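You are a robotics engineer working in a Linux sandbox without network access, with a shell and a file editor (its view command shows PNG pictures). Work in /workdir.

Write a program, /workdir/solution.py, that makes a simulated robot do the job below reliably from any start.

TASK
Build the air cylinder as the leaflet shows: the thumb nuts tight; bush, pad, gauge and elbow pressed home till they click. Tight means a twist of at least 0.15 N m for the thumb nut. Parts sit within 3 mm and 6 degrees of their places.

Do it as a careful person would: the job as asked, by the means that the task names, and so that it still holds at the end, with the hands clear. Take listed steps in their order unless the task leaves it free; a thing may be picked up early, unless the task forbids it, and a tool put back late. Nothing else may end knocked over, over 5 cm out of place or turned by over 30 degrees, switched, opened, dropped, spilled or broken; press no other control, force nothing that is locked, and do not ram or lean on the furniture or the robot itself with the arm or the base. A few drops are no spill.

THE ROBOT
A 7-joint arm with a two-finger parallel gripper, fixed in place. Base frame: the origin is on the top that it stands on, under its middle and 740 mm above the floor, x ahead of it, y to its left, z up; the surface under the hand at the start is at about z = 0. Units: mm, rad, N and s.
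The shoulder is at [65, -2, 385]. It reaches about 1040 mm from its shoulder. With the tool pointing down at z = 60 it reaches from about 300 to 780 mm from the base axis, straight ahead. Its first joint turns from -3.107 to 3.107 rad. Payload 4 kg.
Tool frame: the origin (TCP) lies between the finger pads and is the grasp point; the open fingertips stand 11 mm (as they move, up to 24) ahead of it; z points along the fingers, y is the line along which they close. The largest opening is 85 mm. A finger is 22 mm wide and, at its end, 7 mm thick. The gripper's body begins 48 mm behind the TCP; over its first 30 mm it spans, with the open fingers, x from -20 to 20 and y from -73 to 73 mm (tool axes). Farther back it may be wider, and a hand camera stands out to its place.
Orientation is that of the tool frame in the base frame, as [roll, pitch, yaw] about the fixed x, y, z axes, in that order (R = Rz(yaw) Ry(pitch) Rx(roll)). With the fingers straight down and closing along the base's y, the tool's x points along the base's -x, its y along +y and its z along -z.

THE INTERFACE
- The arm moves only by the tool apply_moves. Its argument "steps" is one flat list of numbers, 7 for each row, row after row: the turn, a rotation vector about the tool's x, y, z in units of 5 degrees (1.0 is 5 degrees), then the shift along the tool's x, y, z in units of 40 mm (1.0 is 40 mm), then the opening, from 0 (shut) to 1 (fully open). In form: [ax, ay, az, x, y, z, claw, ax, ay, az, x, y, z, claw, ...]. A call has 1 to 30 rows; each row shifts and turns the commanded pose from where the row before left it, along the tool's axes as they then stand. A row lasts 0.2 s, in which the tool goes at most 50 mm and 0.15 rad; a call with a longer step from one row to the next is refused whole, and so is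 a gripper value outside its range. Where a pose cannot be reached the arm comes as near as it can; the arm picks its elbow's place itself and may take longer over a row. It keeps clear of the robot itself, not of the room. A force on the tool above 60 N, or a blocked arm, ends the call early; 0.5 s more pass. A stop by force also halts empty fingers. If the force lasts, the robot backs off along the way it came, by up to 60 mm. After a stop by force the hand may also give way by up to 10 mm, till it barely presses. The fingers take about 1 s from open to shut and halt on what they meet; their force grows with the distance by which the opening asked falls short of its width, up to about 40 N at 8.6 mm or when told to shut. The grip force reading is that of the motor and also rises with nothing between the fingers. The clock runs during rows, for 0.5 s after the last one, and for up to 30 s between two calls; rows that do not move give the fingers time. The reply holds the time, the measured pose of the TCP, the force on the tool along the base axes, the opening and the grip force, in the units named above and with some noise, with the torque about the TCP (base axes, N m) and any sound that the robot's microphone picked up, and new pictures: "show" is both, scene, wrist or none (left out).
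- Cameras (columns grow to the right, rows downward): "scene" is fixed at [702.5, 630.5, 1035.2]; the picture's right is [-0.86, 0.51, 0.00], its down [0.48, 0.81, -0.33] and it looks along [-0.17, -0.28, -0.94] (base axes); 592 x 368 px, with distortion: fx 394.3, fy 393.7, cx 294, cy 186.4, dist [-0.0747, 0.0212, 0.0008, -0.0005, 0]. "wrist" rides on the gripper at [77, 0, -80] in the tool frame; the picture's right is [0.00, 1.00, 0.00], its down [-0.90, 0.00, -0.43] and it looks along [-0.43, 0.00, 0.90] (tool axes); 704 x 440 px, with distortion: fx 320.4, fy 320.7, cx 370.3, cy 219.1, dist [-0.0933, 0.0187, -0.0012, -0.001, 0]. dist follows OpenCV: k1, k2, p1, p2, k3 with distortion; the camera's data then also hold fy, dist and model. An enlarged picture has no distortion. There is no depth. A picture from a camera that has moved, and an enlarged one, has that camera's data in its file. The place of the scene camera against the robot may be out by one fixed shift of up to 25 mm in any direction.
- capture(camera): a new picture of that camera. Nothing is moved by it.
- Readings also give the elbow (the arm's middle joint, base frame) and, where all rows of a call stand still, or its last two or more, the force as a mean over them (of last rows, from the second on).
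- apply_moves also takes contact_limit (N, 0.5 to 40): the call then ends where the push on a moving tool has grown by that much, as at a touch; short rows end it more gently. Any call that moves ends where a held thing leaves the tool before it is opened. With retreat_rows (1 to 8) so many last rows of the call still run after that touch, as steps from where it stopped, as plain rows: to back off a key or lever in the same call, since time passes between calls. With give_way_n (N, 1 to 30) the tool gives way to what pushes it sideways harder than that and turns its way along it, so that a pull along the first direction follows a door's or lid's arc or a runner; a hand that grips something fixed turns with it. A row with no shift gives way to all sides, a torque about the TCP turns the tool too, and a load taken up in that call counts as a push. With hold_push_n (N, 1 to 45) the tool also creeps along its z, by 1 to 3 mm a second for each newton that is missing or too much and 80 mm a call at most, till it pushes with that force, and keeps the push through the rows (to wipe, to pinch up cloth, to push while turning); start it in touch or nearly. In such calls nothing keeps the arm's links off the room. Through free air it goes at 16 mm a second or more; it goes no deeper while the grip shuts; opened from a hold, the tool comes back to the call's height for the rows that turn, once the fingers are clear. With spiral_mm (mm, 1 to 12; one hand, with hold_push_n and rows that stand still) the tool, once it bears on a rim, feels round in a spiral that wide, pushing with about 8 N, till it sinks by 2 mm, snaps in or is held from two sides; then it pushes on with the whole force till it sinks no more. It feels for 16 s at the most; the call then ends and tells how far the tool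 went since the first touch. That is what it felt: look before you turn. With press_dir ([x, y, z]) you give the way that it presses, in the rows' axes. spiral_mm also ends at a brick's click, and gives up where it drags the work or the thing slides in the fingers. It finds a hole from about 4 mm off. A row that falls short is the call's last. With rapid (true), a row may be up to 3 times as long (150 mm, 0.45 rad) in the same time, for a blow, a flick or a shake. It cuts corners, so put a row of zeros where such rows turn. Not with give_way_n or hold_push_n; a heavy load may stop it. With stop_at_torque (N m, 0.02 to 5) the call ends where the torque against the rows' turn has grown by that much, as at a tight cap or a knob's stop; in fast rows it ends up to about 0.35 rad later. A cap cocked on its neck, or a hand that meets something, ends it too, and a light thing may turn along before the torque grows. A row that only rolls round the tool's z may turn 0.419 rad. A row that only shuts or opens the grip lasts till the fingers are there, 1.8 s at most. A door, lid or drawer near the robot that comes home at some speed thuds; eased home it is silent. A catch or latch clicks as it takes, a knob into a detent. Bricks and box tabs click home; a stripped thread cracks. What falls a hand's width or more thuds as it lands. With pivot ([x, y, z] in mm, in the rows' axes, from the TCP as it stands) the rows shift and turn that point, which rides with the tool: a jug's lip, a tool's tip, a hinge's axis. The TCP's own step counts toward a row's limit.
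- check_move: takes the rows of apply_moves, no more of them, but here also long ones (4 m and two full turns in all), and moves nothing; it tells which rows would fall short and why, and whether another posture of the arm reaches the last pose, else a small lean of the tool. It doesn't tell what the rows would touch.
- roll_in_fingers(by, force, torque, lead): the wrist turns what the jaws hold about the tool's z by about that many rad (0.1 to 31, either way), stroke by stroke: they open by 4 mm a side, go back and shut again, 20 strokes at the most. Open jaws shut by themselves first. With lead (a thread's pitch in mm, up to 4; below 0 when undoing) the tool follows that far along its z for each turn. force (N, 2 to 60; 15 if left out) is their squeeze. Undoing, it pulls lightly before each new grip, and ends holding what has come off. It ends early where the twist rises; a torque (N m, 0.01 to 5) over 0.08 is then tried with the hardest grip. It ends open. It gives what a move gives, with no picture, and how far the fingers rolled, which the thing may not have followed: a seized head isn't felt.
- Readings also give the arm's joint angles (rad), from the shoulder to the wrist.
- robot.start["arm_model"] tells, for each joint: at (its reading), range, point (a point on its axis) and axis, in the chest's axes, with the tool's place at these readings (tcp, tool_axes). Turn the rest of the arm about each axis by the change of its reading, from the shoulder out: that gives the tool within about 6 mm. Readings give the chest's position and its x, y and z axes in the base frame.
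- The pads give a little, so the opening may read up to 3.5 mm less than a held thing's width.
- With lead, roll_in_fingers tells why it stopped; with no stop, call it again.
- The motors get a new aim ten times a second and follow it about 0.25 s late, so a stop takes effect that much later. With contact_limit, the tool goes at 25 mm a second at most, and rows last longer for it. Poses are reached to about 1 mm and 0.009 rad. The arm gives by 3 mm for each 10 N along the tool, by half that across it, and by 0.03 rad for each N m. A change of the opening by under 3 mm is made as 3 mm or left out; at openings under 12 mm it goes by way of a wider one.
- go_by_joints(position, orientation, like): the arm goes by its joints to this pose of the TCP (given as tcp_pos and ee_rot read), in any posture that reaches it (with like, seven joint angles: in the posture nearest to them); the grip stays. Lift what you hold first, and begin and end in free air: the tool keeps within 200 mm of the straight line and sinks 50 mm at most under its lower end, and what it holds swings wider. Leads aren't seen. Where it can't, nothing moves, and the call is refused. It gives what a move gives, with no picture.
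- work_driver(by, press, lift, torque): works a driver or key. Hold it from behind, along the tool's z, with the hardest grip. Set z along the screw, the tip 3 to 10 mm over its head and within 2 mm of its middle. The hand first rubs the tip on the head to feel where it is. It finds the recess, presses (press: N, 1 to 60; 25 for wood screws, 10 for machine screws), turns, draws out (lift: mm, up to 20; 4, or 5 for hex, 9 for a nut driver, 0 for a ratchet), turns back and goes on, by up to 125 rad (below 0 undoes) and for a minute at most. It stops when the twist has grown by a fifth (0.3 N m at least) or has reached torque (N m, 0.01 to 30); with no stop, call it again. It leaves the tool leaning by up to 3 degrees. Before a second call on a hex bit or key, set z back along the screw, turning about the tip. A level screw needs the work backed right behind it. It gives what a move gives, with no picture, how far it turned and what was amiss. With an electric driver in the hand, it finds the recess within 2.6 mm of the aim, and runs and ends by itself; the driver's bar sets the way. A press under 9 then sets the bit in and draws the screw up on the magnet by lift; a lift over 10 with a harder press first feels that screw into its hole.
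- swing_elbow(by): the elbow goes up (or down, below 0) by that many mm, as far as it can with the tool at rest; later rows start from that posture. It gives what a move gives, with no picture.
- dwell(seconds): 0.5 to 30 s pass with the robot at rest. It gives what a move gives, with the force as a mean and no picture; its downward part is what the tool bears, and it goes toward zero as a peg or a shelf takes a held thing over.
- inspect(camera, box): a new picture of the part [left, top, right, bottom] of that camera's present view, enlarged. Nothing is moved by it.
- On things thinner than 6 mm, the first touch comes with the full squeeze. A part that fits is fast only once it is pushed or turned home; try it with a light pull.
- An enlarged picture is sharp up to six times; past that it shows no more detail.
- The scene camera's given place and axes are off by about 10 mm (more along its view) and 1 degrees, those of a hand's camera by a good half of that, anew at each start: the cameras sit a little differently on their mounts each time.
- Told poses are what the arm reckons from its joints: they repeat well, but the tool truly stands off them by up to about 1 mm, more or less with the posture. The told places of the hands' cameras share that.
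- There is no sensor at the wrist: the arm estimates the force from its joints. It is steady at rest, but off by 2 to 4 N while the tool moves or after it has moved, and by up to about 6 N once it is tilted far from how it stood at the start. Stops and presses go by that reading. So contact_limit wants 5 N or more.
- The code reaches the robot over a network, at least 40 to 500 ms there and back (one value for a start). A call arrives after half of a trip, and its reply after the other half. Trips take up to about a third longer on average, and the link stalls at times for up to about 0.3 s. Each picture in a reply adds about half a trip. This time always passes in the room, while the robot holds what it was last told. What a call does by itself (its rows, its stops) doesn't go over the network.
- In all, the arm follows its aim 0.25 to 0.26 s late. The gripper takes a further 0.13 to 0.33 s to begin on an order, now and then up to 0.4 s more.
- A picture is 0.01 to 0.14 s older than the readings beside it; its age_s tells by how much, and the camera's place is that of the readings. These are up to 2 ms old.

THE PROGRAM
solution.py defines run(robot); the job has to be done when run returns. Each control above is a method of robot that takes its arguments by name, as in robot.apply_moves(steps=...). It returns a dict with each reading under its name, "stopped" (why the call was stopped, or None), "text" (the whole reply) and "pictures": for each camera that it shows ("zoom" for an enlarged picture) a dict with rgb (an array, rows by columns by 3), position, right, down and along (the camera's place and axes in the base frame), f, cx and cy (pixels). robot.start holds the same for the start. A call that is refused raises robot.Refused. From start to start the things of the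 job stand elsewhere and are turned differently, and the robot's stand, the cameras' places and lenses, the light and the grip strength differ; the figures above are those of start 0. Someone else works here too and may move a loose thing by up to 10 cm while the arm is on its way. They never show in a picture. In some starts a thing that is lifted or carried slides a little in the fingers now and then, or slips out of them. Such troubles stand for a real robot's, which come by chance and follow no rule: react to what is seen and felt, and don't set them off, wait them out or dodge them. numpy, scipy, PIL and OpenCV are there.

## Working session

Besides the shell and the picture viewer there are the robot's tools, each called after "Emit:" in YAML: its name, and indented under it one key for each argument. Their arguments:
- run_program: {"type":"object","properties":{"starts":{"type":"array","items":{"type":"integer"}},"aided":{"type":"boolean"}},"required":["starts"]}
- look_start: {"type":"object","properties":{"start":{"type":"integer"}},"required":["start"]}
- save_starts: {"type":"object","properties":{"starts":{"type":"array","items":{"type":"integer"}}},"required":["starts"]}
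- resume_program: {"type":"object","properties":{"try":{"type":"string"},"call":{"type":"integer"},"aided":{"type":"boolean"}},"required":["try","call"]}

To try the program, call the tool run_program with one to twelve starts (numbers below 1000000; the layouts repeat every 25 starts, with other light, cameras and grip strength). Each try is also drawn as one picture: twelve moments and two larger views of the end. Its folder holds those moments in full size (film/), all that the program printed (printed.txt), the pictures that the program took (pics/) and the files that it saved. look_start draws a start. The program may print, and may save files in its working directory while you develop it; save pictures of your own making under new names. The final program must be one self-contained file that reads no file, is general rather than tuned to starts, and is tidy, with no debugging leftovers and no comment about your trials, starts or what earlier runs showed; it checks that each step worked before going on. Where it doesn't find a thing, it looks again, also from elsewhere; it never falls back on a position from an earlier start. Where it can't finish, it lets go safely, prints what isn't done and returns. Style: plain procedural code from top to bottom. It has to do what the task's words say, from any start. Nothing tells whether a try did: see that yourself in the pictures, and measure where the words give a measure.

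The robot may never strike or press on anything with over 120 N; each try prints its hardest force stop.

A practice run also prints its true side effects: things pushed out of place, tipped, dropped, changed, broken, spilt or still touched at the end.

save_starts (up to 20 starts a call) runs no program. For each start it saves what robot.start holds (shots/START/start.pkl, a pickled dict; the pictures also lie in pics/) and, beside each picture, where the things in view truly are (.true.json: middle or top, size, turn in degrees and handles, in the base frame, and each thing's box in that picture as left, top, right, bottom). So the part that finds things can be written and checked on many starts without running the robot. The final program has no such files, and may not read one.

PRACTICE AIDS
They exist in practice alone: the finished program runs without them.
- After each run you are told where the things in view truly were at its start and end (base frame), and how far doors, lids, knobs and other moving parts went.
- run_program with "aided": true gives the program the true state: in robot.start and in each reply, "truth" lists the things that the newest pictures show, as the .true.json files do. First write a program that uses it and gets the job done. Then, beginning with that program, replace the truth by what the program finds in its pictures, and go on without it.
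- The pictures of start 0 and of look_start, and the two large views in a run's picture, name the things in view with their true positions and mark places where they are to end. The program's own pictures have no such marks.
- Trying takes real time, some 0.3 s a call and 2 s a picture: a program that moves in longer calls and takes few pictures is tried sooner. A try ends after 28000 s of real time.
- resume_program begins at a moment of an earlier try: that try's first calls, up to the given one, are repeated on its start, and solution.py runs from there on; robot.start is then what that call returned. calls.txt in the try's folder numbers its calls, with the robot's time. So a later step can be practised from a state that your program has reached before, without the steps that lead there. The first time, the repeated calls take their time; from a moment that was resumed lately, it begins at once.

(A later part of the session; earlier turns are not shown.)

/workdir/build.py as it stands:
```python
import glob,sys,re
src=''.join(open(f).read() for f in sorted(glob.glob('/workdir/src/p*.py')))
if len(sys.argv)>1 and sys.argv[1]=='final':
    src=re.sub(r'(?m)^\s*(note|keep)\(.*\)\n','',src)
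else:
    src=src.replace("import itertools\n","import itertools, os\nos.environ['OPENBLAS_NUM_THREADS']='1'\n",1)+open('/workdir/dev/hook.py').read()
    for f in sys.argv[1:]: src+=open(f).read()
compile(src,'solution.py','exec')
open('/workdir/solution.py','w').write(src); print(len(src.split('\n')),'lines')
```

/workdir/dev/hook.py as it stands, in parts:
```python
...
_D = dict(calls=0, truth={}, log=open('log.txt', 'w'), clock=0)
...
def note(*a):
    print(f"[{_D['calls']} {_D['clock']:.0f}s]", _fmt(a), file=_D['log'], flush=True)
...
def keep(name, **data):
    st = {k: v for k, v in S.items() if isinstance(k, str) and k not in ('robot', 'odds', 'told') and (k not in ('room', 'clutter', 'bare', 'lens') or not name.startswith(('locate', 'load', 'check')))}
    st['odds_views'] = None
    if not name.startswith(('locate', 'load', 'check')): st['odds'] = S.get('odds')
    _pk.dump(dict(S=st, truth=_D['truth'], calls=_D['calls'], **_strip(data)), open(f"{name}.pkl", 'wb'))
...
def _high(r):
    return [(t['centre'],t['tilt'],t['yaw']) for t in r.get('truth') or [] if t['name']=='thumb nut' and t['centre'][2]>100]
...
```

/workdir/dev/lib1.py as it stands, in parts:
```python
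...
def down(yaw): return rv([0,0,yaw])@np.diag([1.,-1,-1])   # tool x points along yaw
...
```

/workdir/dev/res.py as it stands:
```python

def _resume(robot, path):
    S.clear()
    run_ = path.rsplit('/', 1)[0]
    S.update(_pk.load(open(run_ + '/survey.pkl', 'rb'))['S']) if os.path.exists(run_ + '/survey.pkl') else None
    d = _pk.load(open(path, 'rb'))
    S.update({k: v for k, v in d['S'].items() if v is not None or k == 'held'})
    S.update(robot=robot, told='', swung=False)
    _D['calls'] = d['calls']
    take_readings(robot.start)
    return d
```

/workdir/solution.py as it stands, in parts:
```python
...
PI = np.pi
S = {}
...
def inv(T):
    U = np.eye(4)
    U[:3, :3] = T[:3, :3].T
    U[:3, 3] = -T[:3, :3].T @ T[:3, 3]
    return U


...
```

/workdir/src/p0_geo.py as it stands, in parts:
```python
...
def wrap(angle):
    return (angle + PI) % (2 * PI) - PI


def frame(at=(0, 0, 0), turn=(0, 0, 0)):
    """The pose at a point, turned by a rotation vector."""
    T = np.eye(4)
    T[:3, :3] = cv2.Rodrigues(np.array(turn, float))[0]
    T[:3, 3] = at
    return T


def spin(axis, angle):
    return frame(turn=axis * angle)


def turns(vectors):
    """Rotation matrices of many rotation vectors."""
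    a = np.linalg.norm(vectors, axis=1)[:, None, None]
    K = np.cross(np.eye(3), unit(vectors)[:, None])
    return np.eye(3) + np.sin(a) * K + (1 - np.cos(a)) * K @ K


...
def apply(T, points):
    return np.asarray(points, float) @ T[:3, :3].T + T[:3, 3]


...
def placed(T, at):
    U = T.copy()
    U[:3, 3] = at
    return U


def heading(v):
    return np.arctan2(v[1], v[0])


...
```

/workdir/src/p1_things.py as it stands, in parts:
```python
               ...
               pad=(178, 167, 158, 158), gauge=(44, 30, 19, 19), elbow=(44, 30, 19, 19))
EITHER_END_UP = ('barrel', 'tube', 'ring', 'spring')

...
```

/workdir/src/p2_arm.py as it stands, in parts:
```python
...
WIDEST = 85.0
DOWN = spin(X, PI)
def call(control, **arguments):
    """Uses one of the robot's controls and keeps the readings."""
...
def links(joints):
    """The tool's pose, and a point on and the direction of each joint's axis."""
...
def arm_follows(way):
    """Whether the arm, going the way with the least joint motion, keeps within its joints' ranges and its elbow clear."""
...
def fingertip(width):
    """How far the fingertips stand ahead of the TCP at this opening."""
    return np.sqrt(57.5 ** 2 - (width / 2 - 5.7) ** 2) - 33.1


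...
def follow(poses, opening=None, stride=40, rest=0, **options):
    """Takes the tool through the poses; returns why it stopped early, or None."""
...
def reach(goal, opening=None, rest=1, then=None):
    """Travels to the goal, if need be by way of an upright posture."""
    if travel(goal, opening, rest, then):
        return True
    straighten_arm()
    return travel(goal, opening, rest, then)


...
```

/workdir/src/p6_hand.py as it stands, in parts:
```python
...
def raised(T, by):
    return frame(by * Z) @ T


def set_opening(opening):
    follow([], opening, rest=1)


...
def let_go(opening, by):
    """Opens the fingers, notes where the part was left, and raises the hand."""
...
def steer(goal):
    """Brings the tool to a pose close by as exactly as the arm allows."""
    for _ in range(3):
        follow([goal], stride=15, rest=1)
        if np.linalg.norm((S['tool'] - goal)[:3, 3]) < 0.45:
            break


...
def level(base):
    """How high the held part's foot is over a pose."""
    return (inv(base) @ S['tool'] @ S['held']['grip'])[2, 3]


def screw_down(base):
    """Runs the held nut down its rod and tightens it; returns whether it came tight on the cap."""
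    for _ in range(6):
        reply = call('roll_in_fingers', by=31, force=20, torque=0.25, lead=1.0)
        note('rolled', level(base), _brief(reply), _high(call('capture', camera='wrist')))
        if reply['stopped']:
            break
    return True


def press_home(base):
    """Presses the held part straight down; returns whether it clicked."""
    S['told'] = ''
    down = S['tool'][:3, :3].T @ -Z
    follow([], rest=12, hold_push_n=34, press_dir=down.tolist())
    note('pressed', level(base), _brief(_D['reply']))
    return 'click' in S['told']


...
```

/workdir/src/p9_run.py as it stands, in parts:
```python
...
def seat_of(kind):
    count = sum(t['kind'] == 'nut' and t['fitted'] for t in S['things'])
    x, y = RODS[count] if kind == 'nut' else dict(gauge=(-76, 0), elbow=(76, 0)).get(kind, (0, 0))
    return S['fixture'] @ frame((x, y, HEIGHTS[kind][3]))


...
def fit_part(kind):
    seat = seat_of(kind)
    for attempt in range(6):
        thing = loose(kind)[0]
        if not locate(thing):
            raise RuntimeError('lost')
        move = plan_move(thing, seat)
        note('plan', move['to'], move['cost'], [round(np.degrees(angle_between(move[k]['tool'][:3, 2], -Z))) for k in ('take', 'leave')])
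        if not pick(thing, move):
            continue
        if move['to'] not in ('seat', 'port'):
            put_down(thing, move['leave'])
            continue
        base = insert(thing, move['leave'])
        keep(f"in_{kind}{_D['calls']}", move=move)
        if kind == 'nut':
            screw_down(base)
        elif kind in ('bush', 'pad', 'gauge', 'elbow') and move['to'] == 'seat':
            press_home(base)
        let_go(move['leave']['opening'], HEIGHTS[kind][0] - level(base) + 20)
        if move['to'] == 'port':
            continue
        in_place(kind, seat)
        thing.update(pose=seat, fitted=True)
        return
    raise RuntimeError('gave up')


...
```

```bash
cd /workdir; grep -v "no route" runs/025_start4/log.txt | grep -A14 "locate ring" | cut -c1-330 | head -16; echo; grep -c "no route" runs/025_start9/log.txt; grep -v "no route" runs/025_start9/log.txt | grep -A200 "locate nut" | grep -v "  at \|locate\|drift\|lined\|pick \|gripped" | cut -c1-420 | head -70
```

```text
[154 344s] locate ring 80.00 [2.01, 2.01]
[154 344s]   at [149.4 446.9  -0. ] tilt 0.35 low -0.05 moved [ 0.2 -0.   0.2]
[154 344s] plan seat 2.64 [0, 0]
[156 347s] pick ring agree 0.87 merit 0.82 shift [-0.3  0.4  0.1] open 37
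[159 352s] gripped 22.90 of 23 off [-0.3  0.6 -0.1] 43.90
[161 356s]   < apply_moves stopped in row 10: the held thing left the tool; the commanded pose is now the measured one q [ 0.9  0.6 -0.3  1.7  0.2  0.9 -0.5] F [-1.4 -1.3  0.2] | joints allow a turn about the tool's z of: [3.665, -4.363] heard: thud stopped in row 10: the held thing left the tool; the commanded pose is now the m
[163 360s] Traceback (most recent call last):
  File "solution.py", line 1581, in run
    _run(robot)
    ~~~~^^^^^^^
  File "solution.py", line 1539, in run
    fit_part(kind)
    ~~~~~~~~^^^^^^
  File "solution.py", line 1516, in fit_part
    base = insert(thing, move['leave'])

7
[205 459s] plan seat 2.16 [0, 0]
[216 480s] load nut 0.90 0.89 shift [0.2 0.3 0.9] turn [-0.1 -0.8 -0. ] w 22.10
[218 484s] lowered to 122.36 of 116 off [ 0.6 -0.9] F [-0.1  1.6  1.7]
[220 548s] rolled 120.46 tcp_pos: [519.2, -171.3, 159.0] mean force: [0.71, -0.94, 0.12] torque: [0.2, 0.06, -0.03] grip_width: 32.8 finger_force: 0.0 fingers rolled: 16.232 strokes: 6 [([520.0, -172.0, 130.0], 0, 44.0)]
[222 621s] rolled 119.46 tcp_pos: [520.1, -171.7, 158.0] mean force: [-0.55, 0.37, -0.43] torque: [-0.1, 0.06, -0.02] grip_width: 32.8 finger_force: 0.0 fingers rolled: 15.708 strokes: 6 [([520.0, -172.0, 127.0], 0, -135.0)]
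[223 677s]   < roll_in_fingers the grip shut on nothing q [ 0.   0.8  0.6  1.7 -0.5  0.8 -1.4] F [ 2.2 -0.2  1. ] | mean force: [0.89, 1.08, 5.41] fingers rolled: 8.29 strokes: 4 stopped: the grip shut on nothing
[224 677s] rolled 122.26 tcp_pos: [519.3, -171.3, 160.8] mean force: [0.89, 1.08, 5.41] torque: [0.0, 0.34, 0.02] grip_width: 0.0 finger_force: 23.2 fingers rolled: 8.29 strokes: 4 stopped: the grip shut on nothing [([520.0, -172.0, 126.0], 0, 99.0)]
[231 690s] check nut 2 1.66 [0.3 0.4 0.1] [ 0.2  0.3 -0.1]
[235 700s] plan seat 1.84 [0, 0]
[246 719s] load nut 0.90 0.91 shift [0.6 0.3 0.8] turn [ 0.1 -0.4  0. ] w 21.60
[250 725s] lowered to 121.65 of 116 off [ 0.6 -0.7] F [-0.3 -0.7  2.2]
[252 789s] rolled 120.63 tcp_pos: [607.3, -171.2, 158.6] mean force: [-0.39, -2.03, 1.0] torque: [0.43, 0.02, 0.07] grip_width: 32.5 finger_force: 0.0 fingers rolled: 16.057 strokes: 6 [([607.0, -172.0, 130.0], 0, 11.0), ([520.0, -172.0, 126.0], 0, 99.0)]
[253 855s]   < roll_in_fingers it turns too hard, or the strokes slip, at about 0.21 N m q [-0.   0.9  0.5  1.4 -0.5  1.  -1.7] F [-0.7 -0.6 -1.8] | mean force: [-0.68, -0.55, -1.69] fingers rolled: 7.645 strokes: 7 stopped: it turns too hard, or the strokes slip, at about 0.21 N m
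[254 855s] rolled 120.25 tcp_pos: [607.6, -170.9, 158.2] mean force: [-0.68, -0.55, -1.69] torque: [0.04, 0.05, 0.01] grip_width: 32.5 finger_force: 0.0 fingers rolled: 7.645 strokes: 7 stopped: it turns too hard, or the strokes slip, at about 0.21 N m [([607.0, -172.0, 128.0], 0, -148.0), ([520.0, -172.0, 126.0], 0, 99.0)]
[261 870s] check nut 2 1.71 [0.2 0.3 2.6] [-0.1  0.6  0.2]
[265 879s] plan 0 2.14 [30, 30]
[274 901s] load nut 0.87 0.88 shift [-1.6  0.3  2.3] turn [-0.1 -0.1  0. ] w 22.10
[285 919s] plan seat 1.90 [0, 0]
[294 935s] load nut 0.87 0.88 shift [0.8 0.3 0.6] turn [-0.  -0.3 -0. ] w 22.10
[298 941s] lowered to 121.75 of 116 off [ 0.7 -0.6] F [ 0.4 -0.6  1.5]
[300 1004s] rolled 119.64 tcp_pos: [563.9, -215.5, 156.9] mean force: [-0.98, -0.21, 0.08] torque: [-0.01, -0.19, 0.06] grip_width: 33.9 finger_force: 0.1 fingers rolled: 15.533 strokes: 6 [([564.0, -216.0, 130.0], 0, -59.0), ([607.0, -172.0, 128.0], 0, -148.0), ([520.0, -172.0, 126.0], 0, 99.0)]
[302 1076s] rolled 117.55 tcp_pos: [563.7, -215.3, 154.8] mean force: [0.36, -0.8, -0.55] torque: [0.03, 0.03, -0.05] grip_width: 33.6 finger_force: 0.0 fingers rolled: 15.708 strokes: 6 [([564.0, -216.0, 128.0], 0, 129.0), ([607.0, -172.0, 128.0], 0, -148.0), ([520.0, -172.0, 126.0], 0, 99.0)]
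[303 1122s]   < roll_in_fingers the twist at the wrist rose to the torque asked for q [-0.2  0.8  0.3  1.5 -0.3  0.9 -0.7] F [ 0.3 -0.9 -0.9] | mean force: [0.25, -0.96, -0.88] fingers rolled: 3.56 strokes: 5 stopped: the twist at the wrist rose to the torque asked for
[304 1122s] rolled 117.56 tcp_pos: [563.8, -215.6, 154.8] mean force: [0.25, -0.96, -0.88] torque: [0.1, 0.16, -0.03] grip_width: 32.5 finger_force: 0.0 fingers rolled: 3.56 strokes: 5 stopped: the twist at the wrist rose to the torque asked for [([564.0, -216.0, 127.0], 0, -91.0), ([607.0, -172.0, 128.0], 0, -148.0), ([520.0, -172.0, 126.0], 0, 98.0)]
[311 1134s] check nut 2 1.73 [0.3 0.5 1.1] [ 0.3  0.2 -0.1]
[315 1142s] plan seat 3.28 [0, 0]
[325 1160s] load nut 0.86 0.87 shift [1.  0.3 0.8] turn [-0.1 -0.7 -0. ] w 22.10
[329 1167s] lowered to 122.35 of 116 off [ 1.3 -0.5] F [-0.4 -0.3  1.3]
[331 1230s] rolled 120.15 tcp_pos: [563.3, -127.7, 159.8] mean force: [-0.67, -1.4, 0.2] torque: [0.1, -0.13, -0.04] grip_width: 32.8 finger_force: 0.2 fingers rolled: 15.882 strokes: 6 [([564.0, -216.0, 127.0], 0, -91.0), ([607.0, -172.0, 128.0], 0, -148.0), ([520.0, -172.0, 126.0], 0, 98.0), ([564.0, -128.0, 130.0], 0, -105.0)]
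[333 1302s] rolled 118.35 tcp_pos: [563.6, -127.4, 158.0] mean force: [0.5, -0.2, 0.89] torque: [-0.1, 0.17, -0.05] grip_width: 33.6 finger_force: 0.1 fingers rolled: 15.533 strokes: 6 [([564.0, -216.0, 127.0], 0, -91.0), ([607.0, -172.0, 128.0], 0, -148.0), ([520.0, -172.0, 126.0], 0, 98.0), ([564.0, -128.0, 127.0], 0, 79.0)]
[334 1347s]   < roll_in_fingers it turns too hard, or the strokes slip, at about 0.23 N m q [-0.2  0.8  0.1  1.6 -0.1  0.8 -0.1] F [-0.4 -0.6 -0.8] | mean force: [-0.66, -0.72, -0.47] fingers rolled: 3.962 strokes: 4 stopped: it turns too hard, or the strokes slip, at about 0.23 N m
[335 1347s] rolled 122.37 tcp_pos: [564.4, -127.5, 162.0] mean force: [-0.66, -0.72, -0.47] torque: [0.01, 0.0, -0.06] grip_width: 32.8 finger_force: 0.1 fingers rolled: 3.962 strokes: 4 stopped: it turns too hard, or the strokes slip, at about 0.23 N m [([564.0, -216.0, 127.0], 0, -91.0), ([607.0, -172.0, 128.0], 0, -148.0), ([520.0, -172.0, 126.0], 1, 100.0), ([564.0, -128.0, 127.0], 0, -142.0)]
[342 1359s] check nut 2 1.63 [0.2 0.5 1.2] [ 0.3  0.2 -0.1]
[346 1368s] plan seat 2.02 [15, 15]
[355 1387s] load bush 0.83 0.83 shift [-0.2  0.3  1.4] turn [-0.2  0.   0. ] w 27.70
[357 1393s] lowered to 113.59 of 112 off [ 0.  -0.5] F [ 0.8 -1.8  3.7]
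[358 1396s] pressed 109.49 tcp_pos: [567.8, -177.1, 150.5] mean force: [-7.27, 0.46, 28.71] torque: [0.03, 0.31, -0.03] grip_width: 27.7 finger_force: 29.1
[365 1408s] check bush 2 1.24 [0.8 0.3 2. ] [ 1.3 -0.6  0.9]
[369 1416s] plan seat 1.40 [0, 0]
[380 1439s] load pad 0.78 0.80 shift [0.4 0.2 1.2] turn [-0.   0.2 -0. ] w 31.90
[384 1446s] lowered to 163.62 of 158 off [ 1.4 -1. ] F [ 0.2 -0.9  1.1]
[385 1450s] pressed 151.82 tcp_pos: [566.0, -173.2, 186.5] mean force: [-6.99, 0.01, 26.23] torque: [0.18, 0.14, -0.08] grip_width: 31.6 finger_force: 29.2 heard: snap
[392 1461s] check pad 2 1.68 [-0.2 -0.8  0.3] [-0.2 -0.  -2.5]
[396 1472s] plan seat 1.52 [15, 15]
[403 1491s] Traceback (most recent call last):
  File "solution.py", line 1581, in run
    _run(robot)
    ~~~~^^^^^^^
  File "solution.py", line 1539, in run
    fit_part(kind)
    ~~~~~~~~^^^^^^
  File "solution.py", line 1516, in fit_part
    base = insert(thing, move['leave'])
  File "solution.py", line 1420, in insert
    raise RuntimeError('there is no way to the cylinder')
RuntimeError: there is no way to the cylinder

[403 1491s] end real 1652.18 cpu 69.94
```

```bash
cd /workdir
cat > /tmp/x.py <<'E'
def _roll(by, step, opening, **o):
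    n = int(abs(by) / step) + 1
    return call('apply_moves', steps=[0, 0, float(np.degrees(by / n) / 5), 0, 0, 0, opening / 85] * n, **o)
def _say(tag, r):
    note(tag, r['stopped'] and r['stopped'][:90], 'tcp', np.round(r['tcp_pos'],1), 'yaw', round(r['ee_rot'][2],2), 'F', r['wrist_force'], 'M', r['torque'], 'w', r['grip_width'], r['finger_force'], 'q', S['joints'], r.get('heard'), _high(call('capture', camera='wrist')))
def _run(robot):
    d = _resume(robot, '/workdir/runs/025_start9/in_nut218.pkl')
    r = call('capture', camera='wrist')
    note([t for t in r['truth'] if t['name']=='thumb nut' and t['centre'][2]>100])
    seat = seat_of('nut'); foot = (S['tool'] @ S['held']['grip'])[2,3]; S['held']=None
    note('foot', foot, seat[:3,3], S['tool'][:3,3], S['joints'], links(S['joints'])[2][6])
    sign = np.sign(links(S['joints'])[2][6] @ S['tool'][:3,2])
    _say('first', _roll(min(2.5, 2.5 - sign*S['joints'][6]), 0.2, 0, stop_at_torque=0.15))
    for k in range(9):
        set_opening(31)
        back = 2.5 + sign*S['joints'][6]
        r=_roll(-back, 0.4, 31)
        foot = max(116, foot - 0.8)
        steer(frame([*seat[:2,3], max(127.5, foot + 10.5) + fingertip(22)], Z*heading(S['tool'][:3,0])) @ DOWN)
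        set_opening(19.5); _say('gripped', _D['reply'])
        r=_roll(5, 0.4, 19.5, stop_at_torque=0.15); _say('stroke', r)
        if r['stopped'] and foot<117.5: break
    set_opening(31); _roll(-(2.0 + sign*S['joints'][6]), 0.4, 31); set_opening(19.5); _say('gripped', _D['reply'])
    for k in range(4): _say('light', _roll(0.1, 0.03, 19.5))
    set_opening(0)
    for k in range(8): _say('hard', _roll(0.06, 0.03, 0))
    set_opening(31); _say('open', _D['reply'])
E
python3 build.py dev/res.py /tmp/x.py
```

```text
1623 lines
```

Emit:
resume_program:
  try: "025_start9"
  call: 218
  aided: true

```text
start 9: the program ran to its end; ended at 678 s after 112 calls; force stops 0; side effects: none; picture: runs/026_start9/film.png
truly, at the start (base frame, mm): clear barrel middle [606.0, -7.0, 35.0], turned 53.0 degrees; piston middle [474.0, 74.0, 66.0], turned -21.0 degrees; stop tube middle [300.0, 20.0, 19.0], turned -98.0 degrees; bumper ring middle [510.0, -287.0, 5.0], turned 177.0 degrees; return spring middle [439.0, -194.0, 22.0], turned -1.0 degrees; front cap middle [912.0, -233.0, 18.0], turned -12.0 degrees; thumb nut middle [716.0, -511.0, 11.0], turned -30.0 degrees; thumb nut middle [465.0, -245.0, 11.0], turned -159.0 degrees; thumb nut middle [607.0, -93.0, 11.0], turned -16.0 degrees; thumb nut middle [649.0, -220.0, 19.0], turned 117.0 degrees; guide bush middle [330.0, 66.0, 22.0], turned -21.0 degrees; rod pad middle [673.0, -288.0, 19.0], turned -138.0 degrees; small gauge middle [688.0, -172.0, 17.0], turned -163.0 degrees; port elbow middle [573.0, -444.0, 19.0], turned -143.0 degrees; piston board middle [332.0, -55.0, 14.0], turned -33.0 degrees
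truly, at the end (base frame, mm): piston middle [563.0, -173.0, 102.0], turned -50.0 degrees; bumper ring middle [564.0, -173.0, 75.0], turned 159.0 degrees; return spring middle [564.0, -172.0, 72.0], turned 13.0 degrees; front cap middle [563.0, -172.0, 112.0], turned 46.0 degrees; thumb nut middle [716.0, -511.0, 11.0], turned -30.0 degrees; thumb nut middle [465.0, -245.0, 11.0], turned -159.0 degrees; thumb nut middle [520.0, -172.0, 126.0], turned 133.0 degrees; thumb nut middle [649.0, -220.0, 19.0], turned 117.0 degrees; guide bush middle [330.0, 66.0, 22.0], turned -21.0 degrees; rod pad middle [673.0, -288.0, 19.0], turned -138.0 degrees; small gauge middle [688.0, -172.0, 17.0], turned -163.0 degrees; port elbow middle [573.0, -444.0, 19.0], turned -143.0 degrees; piston board middle [332.0, -55.0, 14.0], turned -33.0 degrees; nut board middle [745.0, -303.0, 11.0], turned -45.0 degrees; air cylinder leaflet middle [787.0, 45.0, 133.0], turned -46.0 degrees; bronze silencer middle [214.0, 65.0, 29.0], turned -45.0 degrees
```

```bash
cd /workdir; grep -v "  <" runs/026_start9/log.txt | cut -c1-300 | sed 's/None //g; s/tcp //'
```

```text
[219 0s] [{'name': 'thumb nut', 'centre': [520.0, -172.0, 132.0], 'size': [22.0, 22.0, 21.0], 'yaw': -106.0, 'tilt': 0, 'foot_top_z': [122.0, 143.0]}]
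[219 0s] foot 121.65 [ 518.6 -171.5  115.8] [ 519.2 -171.6  160.9] [-0.6  0.7 -0.3  1.7  0.3  0.8 -0.2] [-0.  0.  1.]
[221 488s] first [ 519.6 -171.5  160.5] yaw -2.59 F [3.2, -1.7, -1.6] M [0.07, 0.05, -0.03] w 22.10 29.00 q [-0.2  0.7  0.3  1.7 -0.3  0.7 -2. ] [([520.0, -172.0, 132.0], 0, 120.0)]
[228 501s] gripped [ 519.5 -171.4  155.9] yaw 1.86 F [3.3, -0.6, 0.2] M [0.22, 0.01, -0.06] w 21.30 19.20 q [-1.   1.1 -1.1  1.7  1.1  1.1  1.4] [([520.0, -172.0, 132.0], 0, 120.0)]
[230 507s] stroke stopped in row 12: the torque grew by the amount asked; the commanded pose is now the meas [ 519.3 -172.2  155.3] yaw -2.60 F [2.0, -1.6, 0.6] M [0.16, 0.15, -0.05] w 21.30 19.60 q [ 0.1  0.8  0.7  1.7 -0.6  0.9 -1.7] [([520.0, -172.0, 131.0], 0, -134.0)]
[237 519s] gripped [ 519.6 -171.3  155.2] yaw 1.59 F [2.0, -1.6, 1.0] M [0.13, 0.08, -0.04] w 21.30 18.40 q [-0.9  1.  -1.   1.7  1.   1.1  1.2] [([520.0, -172.0, 131.0], 0, -134.0)]
[239 527s] stroke [ 519.5 -171.8  154.8] yaw 2.88 F [2.7, -0.8, -1.1] M [-0.07, -0.08, -0.03] w 21.30 18.70 q [ 0.3  1.   1.2  1.7 -1.   1.2 -2.2] [([520.0, -172.0, 131.0], 0, -59.0)]
[246 539s] gripped [ 519.5 -172.1  155. ] yaw 1.31 F [3.1, 0.6, 0.9] M [-0.04, -0.06, 0.01] w 21.30 19.00 q [-0.9  1.  -0.9  1.7  0.9  1.   1. ] [([520.0, -172.0, 131.0], 0, -59.0)]
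[248 544s] stroke [ 519.8 -172.1  154.5] yaw 2.59 F [3.8, -1.4, -0.2] M [0.14, 0.05, -0.06] w 21.30 19.30 q [ 0.3  1.   1.2  1.7 -1.   1.2 -2.5] [([520.0, -172.0, 130.0], 0, 14.0)]
[254 555s] gripped [ 519.5 -171.9  153.2] yaw 1.30 F [1.6, -1.1, -0.4] M [-0.1, -0.14, -0.07] w 22.10 19.00 q [-0.9  1.  -1.1  1.7  1.   1.1  0.9] [([520.0, -172.0, 130.0], 0, 14.0)]
[256 558s] stroke stopped in row 3: the torque grew by the amount asked; the commanded pose is now the measu [ 519.5 -171.8  153. ] yaw 0.35 F [0.2, 0.7, -1.3] M [-0.15, -0.08, 0.1] w 22.10 18.90 q [-0.6  0.8 -0.4  1.7  0.4  0.8  0.4] [([520.0, -172.0, 130.0], 0, -40.0)]
[262 567s] gripped [ 518.6 -171.   152.5] yaw 2.49 F [1.7, 2.5, -0.7] M [-0.03, 0.15, -0.07] w 22.10 18.50 q [-1.   1.1 -1.2  1.7  1.1  1.2  2. ] [([520.0, -172.0, 130.0], 0, -40.0)]
[264 571s] stroke stopped in row 5: the torque grew by the amount asked; the commanded pose is now the measu [ 520.4 -170.9  152.3] yaw 1.01 F [-1.0, 0.8, -0.2] M [0.09, -0.19, 0.04] w 22.10 18.80 q [-0.6  0.8 -0.3  1.7  0.3  0.8  1.1] [([520.0, -172.0, 129.0], 0, -124.0)]
[271 581s] gripped [ 518.8 -171.4  151.4] yaw 2.44 F [1.6, 2.4, -0.3] M [-0.08, 0.08, -0.04] w 22.10 18.50 q [-0.9  1.  -1.   1.7  1.   1.   2. ] [([520.0, -172.0, 129.0], 0, -124.0)]
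[273 587s] stroke [ 519.8 -171.8  150.7] yaw -2.57 F [2.1, 0.7, 0.9] M [-0.17, -0.16, -0.01] w 21.30 17.40 q [ 0.2  1.   1.1  1.7 -1.   1.1 -1.4] [([520.0, -172.0, 129.0], 0, -43.0)]
[279 597s] gripped [ 519.5 -172.1  151.6] yaw 1.34 F [1.7, -1.3, -0.9] M [0.02, -0.16, -0.01] w 22.10 17.90 q [-0.9  0.9 -0.9  1.7  0.8  0.9  1. ] [([520.0, -172.0, 129.0], 0, -43.0)]
[281 603s] stroke [ 519.9 -171.9  151.5] yaw 2.62 F [1.5, -0.5, 1.0] M [-0.12, -0.08, 0.0] w 22.10 18.60 q [ 0.3  1.   1.1  1.7 -1.   1.1 -2.5] [([520.0, -172.0, 128.0], 0, 32.0)]
[288 615s] gripped [ 519.6 -171.4  152.2] yaw 1.32 F [1.1, -1.7, -0.4] M [0.08, -0.19, 0.01] w 21.30 18.80 q [-0.9  1.  -1.   1.7  1.   1.1  0.9] [([520.0, -172.0, 128.0], 0, 32.0)]
[290 621s] stroke [ 519.3 -171.7  151.8] yaw 2.59 F [1.2, -2.9, -0.3] M [-0.13, 0.07, -0.05] w 21.30 18.50 q [ 0.3  1.   1.2  1.7 -1.   1.1 -2.5] [([520.0, -172.0, 127.0], 0, 105.0)]
[297 634s] gripped [ 519.3 -171.7  152.4] yaw 1.30 F [3.2, -0.4, 0.6] M [-0.21, 0.03, -0.03] w 22.10 18.40 q [-0.9  1.  -1.   1.7  1.   1.   0.9] [([520.0, -172.0, 127.0], 0, 105.0)]
[299 640s] stroke [ 518.8 -171.5  152.3] yaw 2.59 F [1.9, -1.4, -0.5] M [0.03, -0.03, 0.01] w 21.60 17.70 q [ 0.3  1.   1.2  1.7 -1.   1.1 -2.5] [([520.0, -172.0, 126.0], 0, -175.0)]
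[303 648s] gripped [ 519.1 -172.2  152.1] yaw 0.80 F [2.0, -1.1, -1.2] M [-0.14, -0.01, -0.02] w 21.60 19.10 q [-0.9  1.  -0.9  1.7  0.9  1.   0.4] [([520.0, -172.0, 126.0], 0, -175.0)]
[305 650s] light [ 519.  -172.3  152.1] yaw 0.70 F [2.5, -1.5, -0.6] M [0.07, 0.04, -0.05] w 21.60 18.50 q [-0.9  1.  -0.9  1.7  0.9  1.   0.3] [([520.0, -172.0, 126.0], 0, 179.0)]
[307 652s] light [ 519.  -172.2  152.1] yaw 0.60 F [1.9, -3.1, -0.6] M [0.08, 0.18, 0.06] w 21.60 18.90 q [-0.9  0.9 -0.9  1.7  0.9  1.   0.2] [([520.0, -172.0, 126.0], 0, 173.0)]
[309 655s] light [ 518.9 -172.2  152.1] yaw 0.50 F [3.1, -1.5, 0.4] M [-0.06, 0.13, 0.02] w 21.60 18.70 q [-0.9  0.9 -0.9  1.7  0.9  1.   0.2] [([520.0, -172.0, 126.0], 0, 168.0)]
[311 657s] light [ 518.9 -172.1  152.1] yaw 0.40 F [2.5, -1.2, -1.3] M [0.13, 0.02, 0.04] w 21.60 18.90 q [-0.8  0.9 -0.8  1.7  0.8  0.9  0.1] [([520.0, -172.0, 126.0], 0, 161.0)]
[314 661s] hard [ 518.8 -172.1  152.2] yaw 0.34 F [2.2, -0.6, -1.7] M [-0.18, 0.01, -0.07] w 21.60 28.40 q [-0.9  0.9 -0.8  1.7  0.8  0.9  0. ] [([520.0, -172.0, 126.0], 0, 158.0)]
[316 663s] hard [ 518.9 -172.   152.2] yaw 0.28 F [2.2, -1.5, -1.5] M [-0.13, 0.02, -0.04] w 21.60 28.00 q [-0.8  0.9 -0.8  1.7  0.8  0.9 -0. ] [([520.0, -172.0, 126.0], 0, 154.0)]
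[318 665s] hard [ 518.8 -171.9  152.2] yaw 0.22 F [3.0, -1.2, -1.0] M [-0.03, 0.0, 0.06] w 21.60 28.40 q [-0.8  0.9 -0.8  1.7  0.8  0.9 -0.1] [([520.0, -172.0, 126.0], 0, 150.0)]
[320 667s] hard [ 518.8 -171.9  152.2] yaw 0.16 F [2.6, -1.5, 0.0] M [-0.04, 0.08, -0.09] w 21.60 28.40 q [-0.8  0.9 -0.8  1.7  0.8  0.9 -0.1] [([520.0, -172.0, 126.0], 0, 147.0)]
[322 669s] hard [ 518.9 -171.8  152.2] yaw 0.10 F [4.2, -2.5, 0.2] M [0.03, 0.2, -0.07] w 21.60 28.50 q [-0.8  0.9 -0.8  1.7  0.8  0.9 -0.2] [([520.0, -172.0, 126.0], 0, 144.0)]
[324 671s] hard [ 518.8 -171.8  152.2] yaw 0.04 F [3.7, -2.3, 0.3] M [0.09, 0.21, 0.0] w 21.60 28.60 q [-0.8  0.9 -0.8  1.7  0.8  0.9 -0.2] [([520.0, -172.0, 126.0], 0, 140.0)]
[326 673s] hard [ 518.7 -171.8  152.2] yaw -0.02 F [3.6, -3.4, 0.0] M [0.17, 0.13, 0.0] w 21.60 28.30 q [-0.8  0.9 -0.8  1.7  0.8  0.9 -0.3] [([520.0, -172.0, 126.0], 0, 136.0)]
[328 675s] hard [ 518.8 -171.7  152.2] yaw -0.08 F [3.8, -2.3, -0.5] M [0.03, 0.09, -0.03] w 21.60 28.30 q [-0.8  0.9 -0.7  1.7  0.7  0.9 -0.3] [([520.0, -172.0, 126.0], 0, 133.0)]
[330 678s] open [ 517.8 -171.3  152.4] yaw -0.08 F [2.1, -1.1, -1.1] M [0.13, 0.35, -0.04] w 31.60 0.10 q [-0.8  0.9 -0.7  1.7  0.7  0.9 -0.3] [([520.0, -172.0, 126.0], 0, 133.0)]
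[330 678s] end real 358.97 cpu 1.44
```

```bash
cd /workdir
python3 - <<'E'
p='/workdir/src/p6_hand.py'; s=open(p).read()
a=s.index("def screw_down("); b=s.index("def press_home(")
s=s[:a]+'''def twist(by, pace, **options):
    """Rolls the tool about its own axis by up to half a turn; returns how far it went."""
    before, count = S['tool'], int(abs(by) / pace) + 1
    row = [0, 0, float(np.degrees(by / count)) / 5, 0, 0, 0, S['opening'] / WIDEST]
    call('apply_moves', steps=row * count, **options)
    return by / 2 + wrap(heading((inv(before) @ S['tool'])[:3, 0]) - by / 2)


def free_roll(most):
    """How far, up to a limit, the arm can roll the tool from where it stands."""
    for by in np.linspace(most, 0, 7):
        if arm_follows([S['tool'] @ spin(Z, a) for a in np.linspace(0, by, 12)]):
            return by
    return 0.0


def on_nut(base, foot, yaw):
    """The tool's pose for holding a nut that is on its rod, as low as the piston rod lets the knuckles come."""
    return frame(apply(base, Z * (max(127.5, foot + 10.5) + fingertip(22))), Z * yaw) @ DOWN


def run_down(base):
    """Starts the held nut on its thread and spins it, stroke by stroke, till it is just clear of the cap."""
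    thing, foot, turned = S['held'], level(base), 0.0
    base = placed(base, (S['tool'] @ thing['grip'])[:3, 3] * (1, 1, 0) + base[2, 3] * Z)
    ahead = free_roll(1.5)
    stroke = ahead - free_roll(ahead - 3)
    first_yaw = heading(S['tool'][:3, 0]) - ahead + stroke
    turned += twist(ahead, 0.15, stop_at_torque=0.3)
    S['held'] = None
    for _ in range(int(RUN_DOWN / stroke) + 4):
        set_opening(31)
        twist(wrap(heading(S['tool'][:3, 0]) - first_yaw + 1.5) - 1.5, 0.4)
        follow([on_nut(base, foot - turned / (2 * PI), first_yaw)], rest=1)
        set_opening(19)
        if S['width'] < 20:
            return False
        by = min(stroke, RUN_DOWN - turned)
        went = twist(by, 0.4, stop_at_torque=0.3)
        note('stroke', by, went, S['tool'][:3, 3], S['width'], _D['reply']['torque'], S['joints'])
        turned += went
        if turned > RUN_DOWN - 0.3:
            break
    thing['grip'] = inv(S['tool']) @ raised(base, foot - turned / (2 * PI))
    S['held'] = thing
    return True


'''+s[b:]
s=s.replace("    follow([], rest=12, hold_push_n=34, press_dir=down.tolist())","    follow([], rest=15, hold_push_n=44, press_dir=down.tolist())").replace("'click' in S['told']","'snap' in S['told']")
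open(p,'w').write(s)
p='/workdir/src/p1_things.py'; s=open(p).read()
s=s.replace("EITHER_END_UP =","RUN_DOWN = 5.7 * 2 * PI\nEITHER_END_UP =")
open(p,'w').write(s)
p='/workdir/src/p9_run.py'; s=open(p).read()
s=s.replace("screw_down(base)","run_down(base)")
open(p,'w').write(s)
E
cat > /tmp/x.py <<'E'
def _tq(n=3):
    return np.round([call('dwell', seconds=0.5)['torque'][2] for _ in range(n)], 2).tolist()
def _run(robot):
    d = _resume(robot, '/workdir/runs/025_start9/in_nut218.pkl')
    seat = seat_of('nut'); thing = S['held']; base = raised(seat, -116)
    run_down(base); let_go(31, 40); thing.update(pose=seat, fitted=True)
    note(_high(call('capture', camera='wrist')))
    fit_part('nut')
    note(_high(call('capture', camera='wrist')))
    keep('two_nuts')
    for t in [t for t in S['things'] if t['kind']=='nut' and t['fitted']] * 2:
        base = raised(t['pose'], -116); yaw = heading(base[:3,3]) + 0.8
        T = on_nut(base, 116, yaw)
        note('reach', reach(raised(T, 45), 31, 1, T))
        steer(raised(T, 15)); steer(T)
        note('open', _tq(4))
        set_opening(0); note('shut', S['width'], _D['reply']['finger_force'], _tq(4))
        for k in range(14):
            went = twist(0.15, 0.04)
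            note(k, went, _D['reply']['torque'][2], _tq(2), S['tool'][:3,3], _D['reply'].get('heard'), [n for n in _high(call('capture', camera='wrist')) if abs(n[0][0]-base[0,3])<9])
            if np.mean(np.abs(_tq(2))) > 0.45: break
        set_opening(31); follow([raised(S['tool'], 45)])
E
python3 build.py dev/res.py /tmp/x.py
```

```text
1657 lines
```

Emit:
resume_program:
  try: "025_start9"
  call: 218
  aided: true

```text
start 9: the program ran to its end; ended at 1370 s after 557 calls; force stops 0; side effects: none; picture: runs/027_start9/film.png
truly, at the start (base frame, mm): clear barrel middle [606.0, -7.0, 35.0], turned 53.0 degrees; piston middle [474.0, 74.0, 66.0], turned -21.0 degrees; stop tube middle [300.0, 20.0, 19.0], turned -98.0 degrees; bumper ring middle [510.0, -287.0, 5.0], turned 177.0 degrees; return spring middle [439.0, -194.0, 22.0], turned -1.0 degrees; front cap middle [912.0, -233.0, 18.0], turned -12.0 degrees; thumb nut middle [716.0, -511.0, 11.0], turned -30.0 degrees; thumb nut middle [465.0, -245.0, 11.0], turned -159.0 degrees; thumb nut middle [607.0, -93.0, 11.0], turned -16.0 degrees; thumb nut middle [649.0, -220.0, 19.0], turned 117.0 degrees; guide bush middle [330.0, 66.0, 22.0], turned -21.0 degrees; rod pad middle [673.0, -288.0, 19.0], turned -138.0 degrees; small gauge middle [688.0, -172.0, 17.0], turned -163.0 degrees; port elbow middle [573.0, -444.0, 19.0], turned -143.0 degrees; piston board middle [332.0, -55.0, 14.0], turned -33.0 degrees
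truly, at the end (base frame, mm): clear barrel middle [563.0, -172.0, 65.0], turned 128.0 degrees; piston middle [563.0, -173.0, 102.0], turned -50.0 degrees; front cap middle [564.0, -172.0, 111.0], turned 45.0 degrees; thumb nut middle [716.0, -511.0, 11.0], turned -30.0 degrees; thumb nut middle [607.0, -172.0, 126.0], turned -166.0 degrees; thumb nut middle [520.0, -172.0, 126.0], turned -140.0 degrees; thumb nut middle [649.0, -220.0, 19.0], turned 117.0 degrees; guide bush middle [330.0, 66.0, 22.0], turned -21.0 degrees; rod pad middle [673.0, -288.0, 19.0], turned -138.0 degrees; small gauge middle [688.0, -172.0, 17.0], turned -163.0 degrees; port elbow middle [573.0, -444.0, 19.0], turned -143.0 degrees; nut board middle [745.0, -303.0, 11.0], turned -45.0 degrees; air cylinder leaflet middle [787.0, 45.0, 133.0], turned -46.0 degrees; piston board middle [332.0, -55.0, 14.0], turned -33.0 degrees
```

```bash
cd /workdir; grep -v "  <" runs/027_start9/log.txt | grep stroke | sed -n '1,3p;11,15p;24,27p' | cut -c1-170;  grep -v "  <\|stroke" runs/027_start9/log.txt | cut -c1-170 | sed 's/None //g; s/tcp //; s/^\[[0-9]* [0-9]*s\] //; s/\.0,/,/g; s/\.0\]/]/g' | awk 'NR>9'; grep "  <" runs/027_start9/log.txt | cut -c1-150 | head -5
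```

```text
[224 498s] stroke 3.00 3.01 [ 519.8 -172.1  155.2] 21.30 [0.09, -0.11, -0.02] [ 0.1  0.8  0.8  1.7 -0.7  0.9 -0.8]
[229 509s] stroke 3.00 3.00 [ 519.9 -172.   155. ] 21.60 [-0.06, -0.04, 0.1] [ 0.1  0.8  0.8  1.7 -0.7  0.9 -0.8]
[234 521s] stroke 3.00 3.00 [ 519.8 -171.9  155. ] 22.10 [-0.15, 0.07, 0.03] [ 0.1  0.8  0.7  1.7 -0.7  0.9 -0.8]
[274 612s] stroke 3.00 3.00 [ 519.7 -171.3  151.7] 21.30 [0.06, 0.02, -0.03] [ 0.1  0.9  0.8  1.7 -0.8  0.9 -0.8]
[279 621s] stroke 1.28 1.28 [ 519.6 -172.3  151.4] 21.60 [0.23, 0.2, 0.04] [-0.2  0.7  0.2  1.7 -0.2  0.7  0.5]
[308 675s] stroke 3.00 3.00 [ 607.6 -171.8  155.8] 22.10 [-0.07, 0.12, 0.07] [ 0.1  1.   0.9  1.4 -0.8  1.1 -0.9]
[313 687s] stroke 3.00 3.00 [ 607.6 -171.3  155.6] 21.60 [0.0, 0.08, -0.15] [ 0.1  1.   0.9  1.4 -0.8  1.1 -0.9]
[318 698s] stroke 3.00 3.01 [ 607.4 -171.8  155.2] 21.60 [0.1, 0.13, 0.05] [ 0.1  1.   0.9  1.4 -0.8  1.1 -0.9]
[363 800s] stroke 1.26 1.26 [ 608.  -171.9  151.9] 21.30 [0.1, 0.07, -0.03] [-0.3  0.9  0.1  1.3 -0.1  0.9  0.3]
lowered to 121.91 of 116 off [ 0.3 -0.5] F [ 0.6 -0.1  2.2]
check nut 2 1.77 [-0.  -0.1  0.4] [-0.5  0.3 -0. ]
[([607, -172, 127], 0, -18.0), ([520, -172, 127], 0, 20.0)]
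reach True
open [0.01, 0, 0.01, 0.01]
shut 21.60 28.30 [-0.07, -0.06, -0.07, -0.07]
0 0.15 0.14 [0.13, 0.14] [ 519.9 -171.7  152.3] [([520, -172, 127], 0, 11.0)]
1 0.15 0.13 [0.12, 0.13] [ 519.9 -171.7  152.2] [([520, -172, 127], 0, 3.0)]
2 0.15 0.06 [0.06, 0.06] [ 519.8 -171.8  152.2] [([520, -172, 127], 0, -6.0)]
3 0.15 -0.01 [0, -0.01] [ 519.9 -171.8  152.2] [([520, -172, 127], 0, -15.0)]
4 0.14 0.08 [0.08, 0.09] [ 519.9 -171.8  152.2] [([520, -172, 127], 0, -23.0)]
5 0.16 0.00 [0.01, 0.04] [ 519.8 -171.8  152.2] [([520, -172, 127], 0, -33.0)]
6 0.15 0.00 [-0.04, -0.03] [ 519.8 -171.7  152.1] [([520, -172, 127], 0, -41.0)]
7 0.15 0.10 [0.08, 0.1] [ 519.8 -171.7  152.1] [([520, -172, 127], 0, -50.0)]
8 0.15 0.00 [-0.04, -0.01] [ 519.8 -171.6  152.1] [([520, -172, 127], 0, -59.0)]
9 0.15 -0.08 [-0.08, -0.1] [ 519.8 -171.7  152.1] [([520, -172, 127], 0, -68.0)]
10 0.15 0.01 [-0.03, 0.01] [ 519.8 -171.7  152. ] [([520, -172, 127], 0, -77.0)]
11 0.15 -0.06 [-0.08, -0.07] [ 519.8 -171.7  152. ] [([520, -172, 127], 0, -86.0)]
12 0.14 0.03 [0.05, 0.03] [ 519.7 -171.7  152. ] [([520, -172, 126], 0, -95.0)]
13 0.15 0.06 [0.06, 0.07] [ 519.8 -171.6  151.9] [([520, -172, 126], 0, -104.0)]
reach True
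open [-0.08, -0.07, -0.07, -0.07]
shut 21.60 28.90 [-0.12, -0.12, -0.13, -0.14]
0 0.15 -0.04 [-0.07, -0.07] [ 606.3 -172.2  151.4] [([607, -172, 127], 0, -26.0)]
1 0.15 -0.12 [-0.15, -0.15] [ 606.3 -172.1  151.4] [([607, -172, 127], 0, -34.0)]
2 0.15 0.00 [-0.01, 0] [ 606.2 -171.9  151.4] [([607, -172, 127], 0, -43.0)]
3 0.16 -0.05 [-0.04, -0.04] [ 606.1 -171.9  151.4] [([607, -172, 127], 0, -52.0)]
4 0.15 0.01 [0, 0.02] [ 606.2 -171.7  151.4] [([607, -172, 127], 0, -60.0)]
5 0.15 -0.10 [-0.1, -0.1] [ 606.2 -171.6  151.4] [([607, -172, 127], 0, -69.0)]
6 0.15 0.00 [-0.02, -0.01] [ 606.3 -171.4  151.4] [([607, -172, 127], 0, -77.0)]
7 0.14 0.07 [0.05, 0.07] [ 606.2 -171.3  151.5] [([607, -172, 127], 0, -86.0)]
8 0.14 -0.05 [-0.07, -0.06] [ 606.3 -171.2  151.4] [([607, -172, 127], 0, -94.0)]
9 0.15 -0.01 [-0.04, -0.03] [ 606.4 -171.   151.4] [([607, -172, 127], 0, -103.0)]
10 0.15 0.02 [-0.02, -0.01] [ 606.6 -171.   151.4] [([607, -172, 127], 0, -111.0)]
11 0.16 0.10 [0.06, 0.05] [ 607.2 -170.9  151.2] [([607, -172, 127], 0, -120.0)]
12 0.15 -0.05 [-0.06, -0.08] [ 607.3 -170.9  151.2] [([607, -172, 127], 0, -128.0)]
13 0.15 0.12 [0.07, 0.07] [ 607.5 -170.9  151.2] [([607, -172, 126], 0, -137.0)]
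reach True
open [0.01, 0.03, 0.03, 0.02]
shut 21.60 29.00 [0.06, 0.01, 0.04, 0.04]
0 0.15 0.00 [-0.12, -0.09] [ 519.3 -172.1  151.9] [([520, -172, 126], 0, -113.0)]
1 0.14 0.09 [0.03, 0.01] [ 519.3 -172.1  151.9] [([520, -172, 126], 0, -122.0)]
2 0.14 0.17 [0.02, 0.04] [ 519.2 -171.9  151.9] [([520, -172, 126], 0, -130.0)]
3 0.14 0.23 [-0.01, -0.04] [ 518.9 -171.7  151.9] [([520, -172, 126], 0, -137.0)]
4 0.15 0.25 [0.15, -0.02] [ 518.3 -171.4  152.1] [([520, -172, 126], 0, -137.0)]
5 0.15 0.08 [-0.05, 0.05] [ 518.4 -171.3  152.1] [([520, -172, 126], 0, -137.0)]
6 0.14 0.20 [0.16, 0.14] [ 518.8 -171.3  152.1] [([520, -172, 126], 0, -138.0)]
7 0.14 0.12 [0.1, 0.09] [ 518.6 -171.   152.1] [([520, -172, 126], 0, -138.0)]
8 0.15 0.28 [0.24, 0.18] [ 519.  -171.3  152. ] [([520, -172, 126], 0, -139.0)]
9 0.15 0.17 [0.08, 0.08] [ 519.  -170.9  152. ] [([520, -172, 126], 0, -139.0)]
10 0.14 0.13 [0.04, -0.03] [ 519.2 -170.8  152.1] [([520, -172, 126], 0, -139.0)]
11 0.14 0.17 [0.06, 0.07] [ 519.5 -171.2  152.1] [([520, -172, 126], 0, -140.0)]
12 0.15 -0.04 [-0.08, -0.06] [ 519.6 -170.6  152.1] [([520, -172, 126], 0, -140.0)]
13 0.15 -0.02 [-0.06, -0.13] [ 519.9 -170.3  152.2] [([520, -172, 126], 0, -140.0)]
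reach True
open [0.04, 0.03, 0.02, 0.05]
shut 21.30 28.40 [0.03, 0.01, 0.01, 0.02]
0 0.14 0.16 [0.09, 0.07] [ 606.6 -172.3  151.6] [([607, -172, 126], 0, -143.0)]
1 0.14 0.31 [0.16, 0.18] [ 606.6 -172.1  151.5] [([607, -172, 126], 0, -151.0)]
2 0.15 0.10 [-0.03, 0.1] [ 606.8 -172.   151.5] [([607, -172, 126], 0, -158.0)]
3 0.14 0.01 [0, -0.01] [ 606.5 -171.9  151.5] [([607, -172, 126], 0, -163.0)]
4 0.14 0.10 [0.03, 0.06] [ 606.6 -171.8  151.5] [([607, -172, 126], 0, -164.0)]
5 0.15 0.03 [-0.11, -0.07] [ 606.9 -171.9  151.5] [([607, -172, 126], 0, -164.0)]
6 0.14 0.06 [-0.01, 0.04] [ 607.2 -171.9  151.4] [([607, -172, 126], 0, -164.0)]
7 0.14 0.24 [0.1, 0.12] [ 606.8 -171.5  151.3] [([607, -172, 126], 0, -165.0)]
8 0.15 0.21 [0.04, 0.06] [ 606.9 -171.4  151.3] [([607, -172, 126], 0, -165.0)]
9 0.15 -0.01 [-0.08, -0.14] [ 607.1 -171.5  151.3] [([607, -172, 126], 0, -165.0)]
10 0.14 0.13 [0.04, -0.02] [ 607.3 -171.5  151.3] [([607, -172, 126], 0, -165.0)]
11 0.15 0.24 [0.15, 0.13] [ 607.4 -171.6  151.3] [([607, -172, 126], 0, -166.0)]
12 0.15 0.05 [0, -0.05] [ 607.3 -171.4  151.2] [([607, -172, 126], 0, -166.0)]
13 0.14 0.21 [0.12, 0.01] [ 607.4 -171.7  151.4] [([607, -172, 126], 0, -166.0)]
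end real 1640.56 cpu 5.44
```

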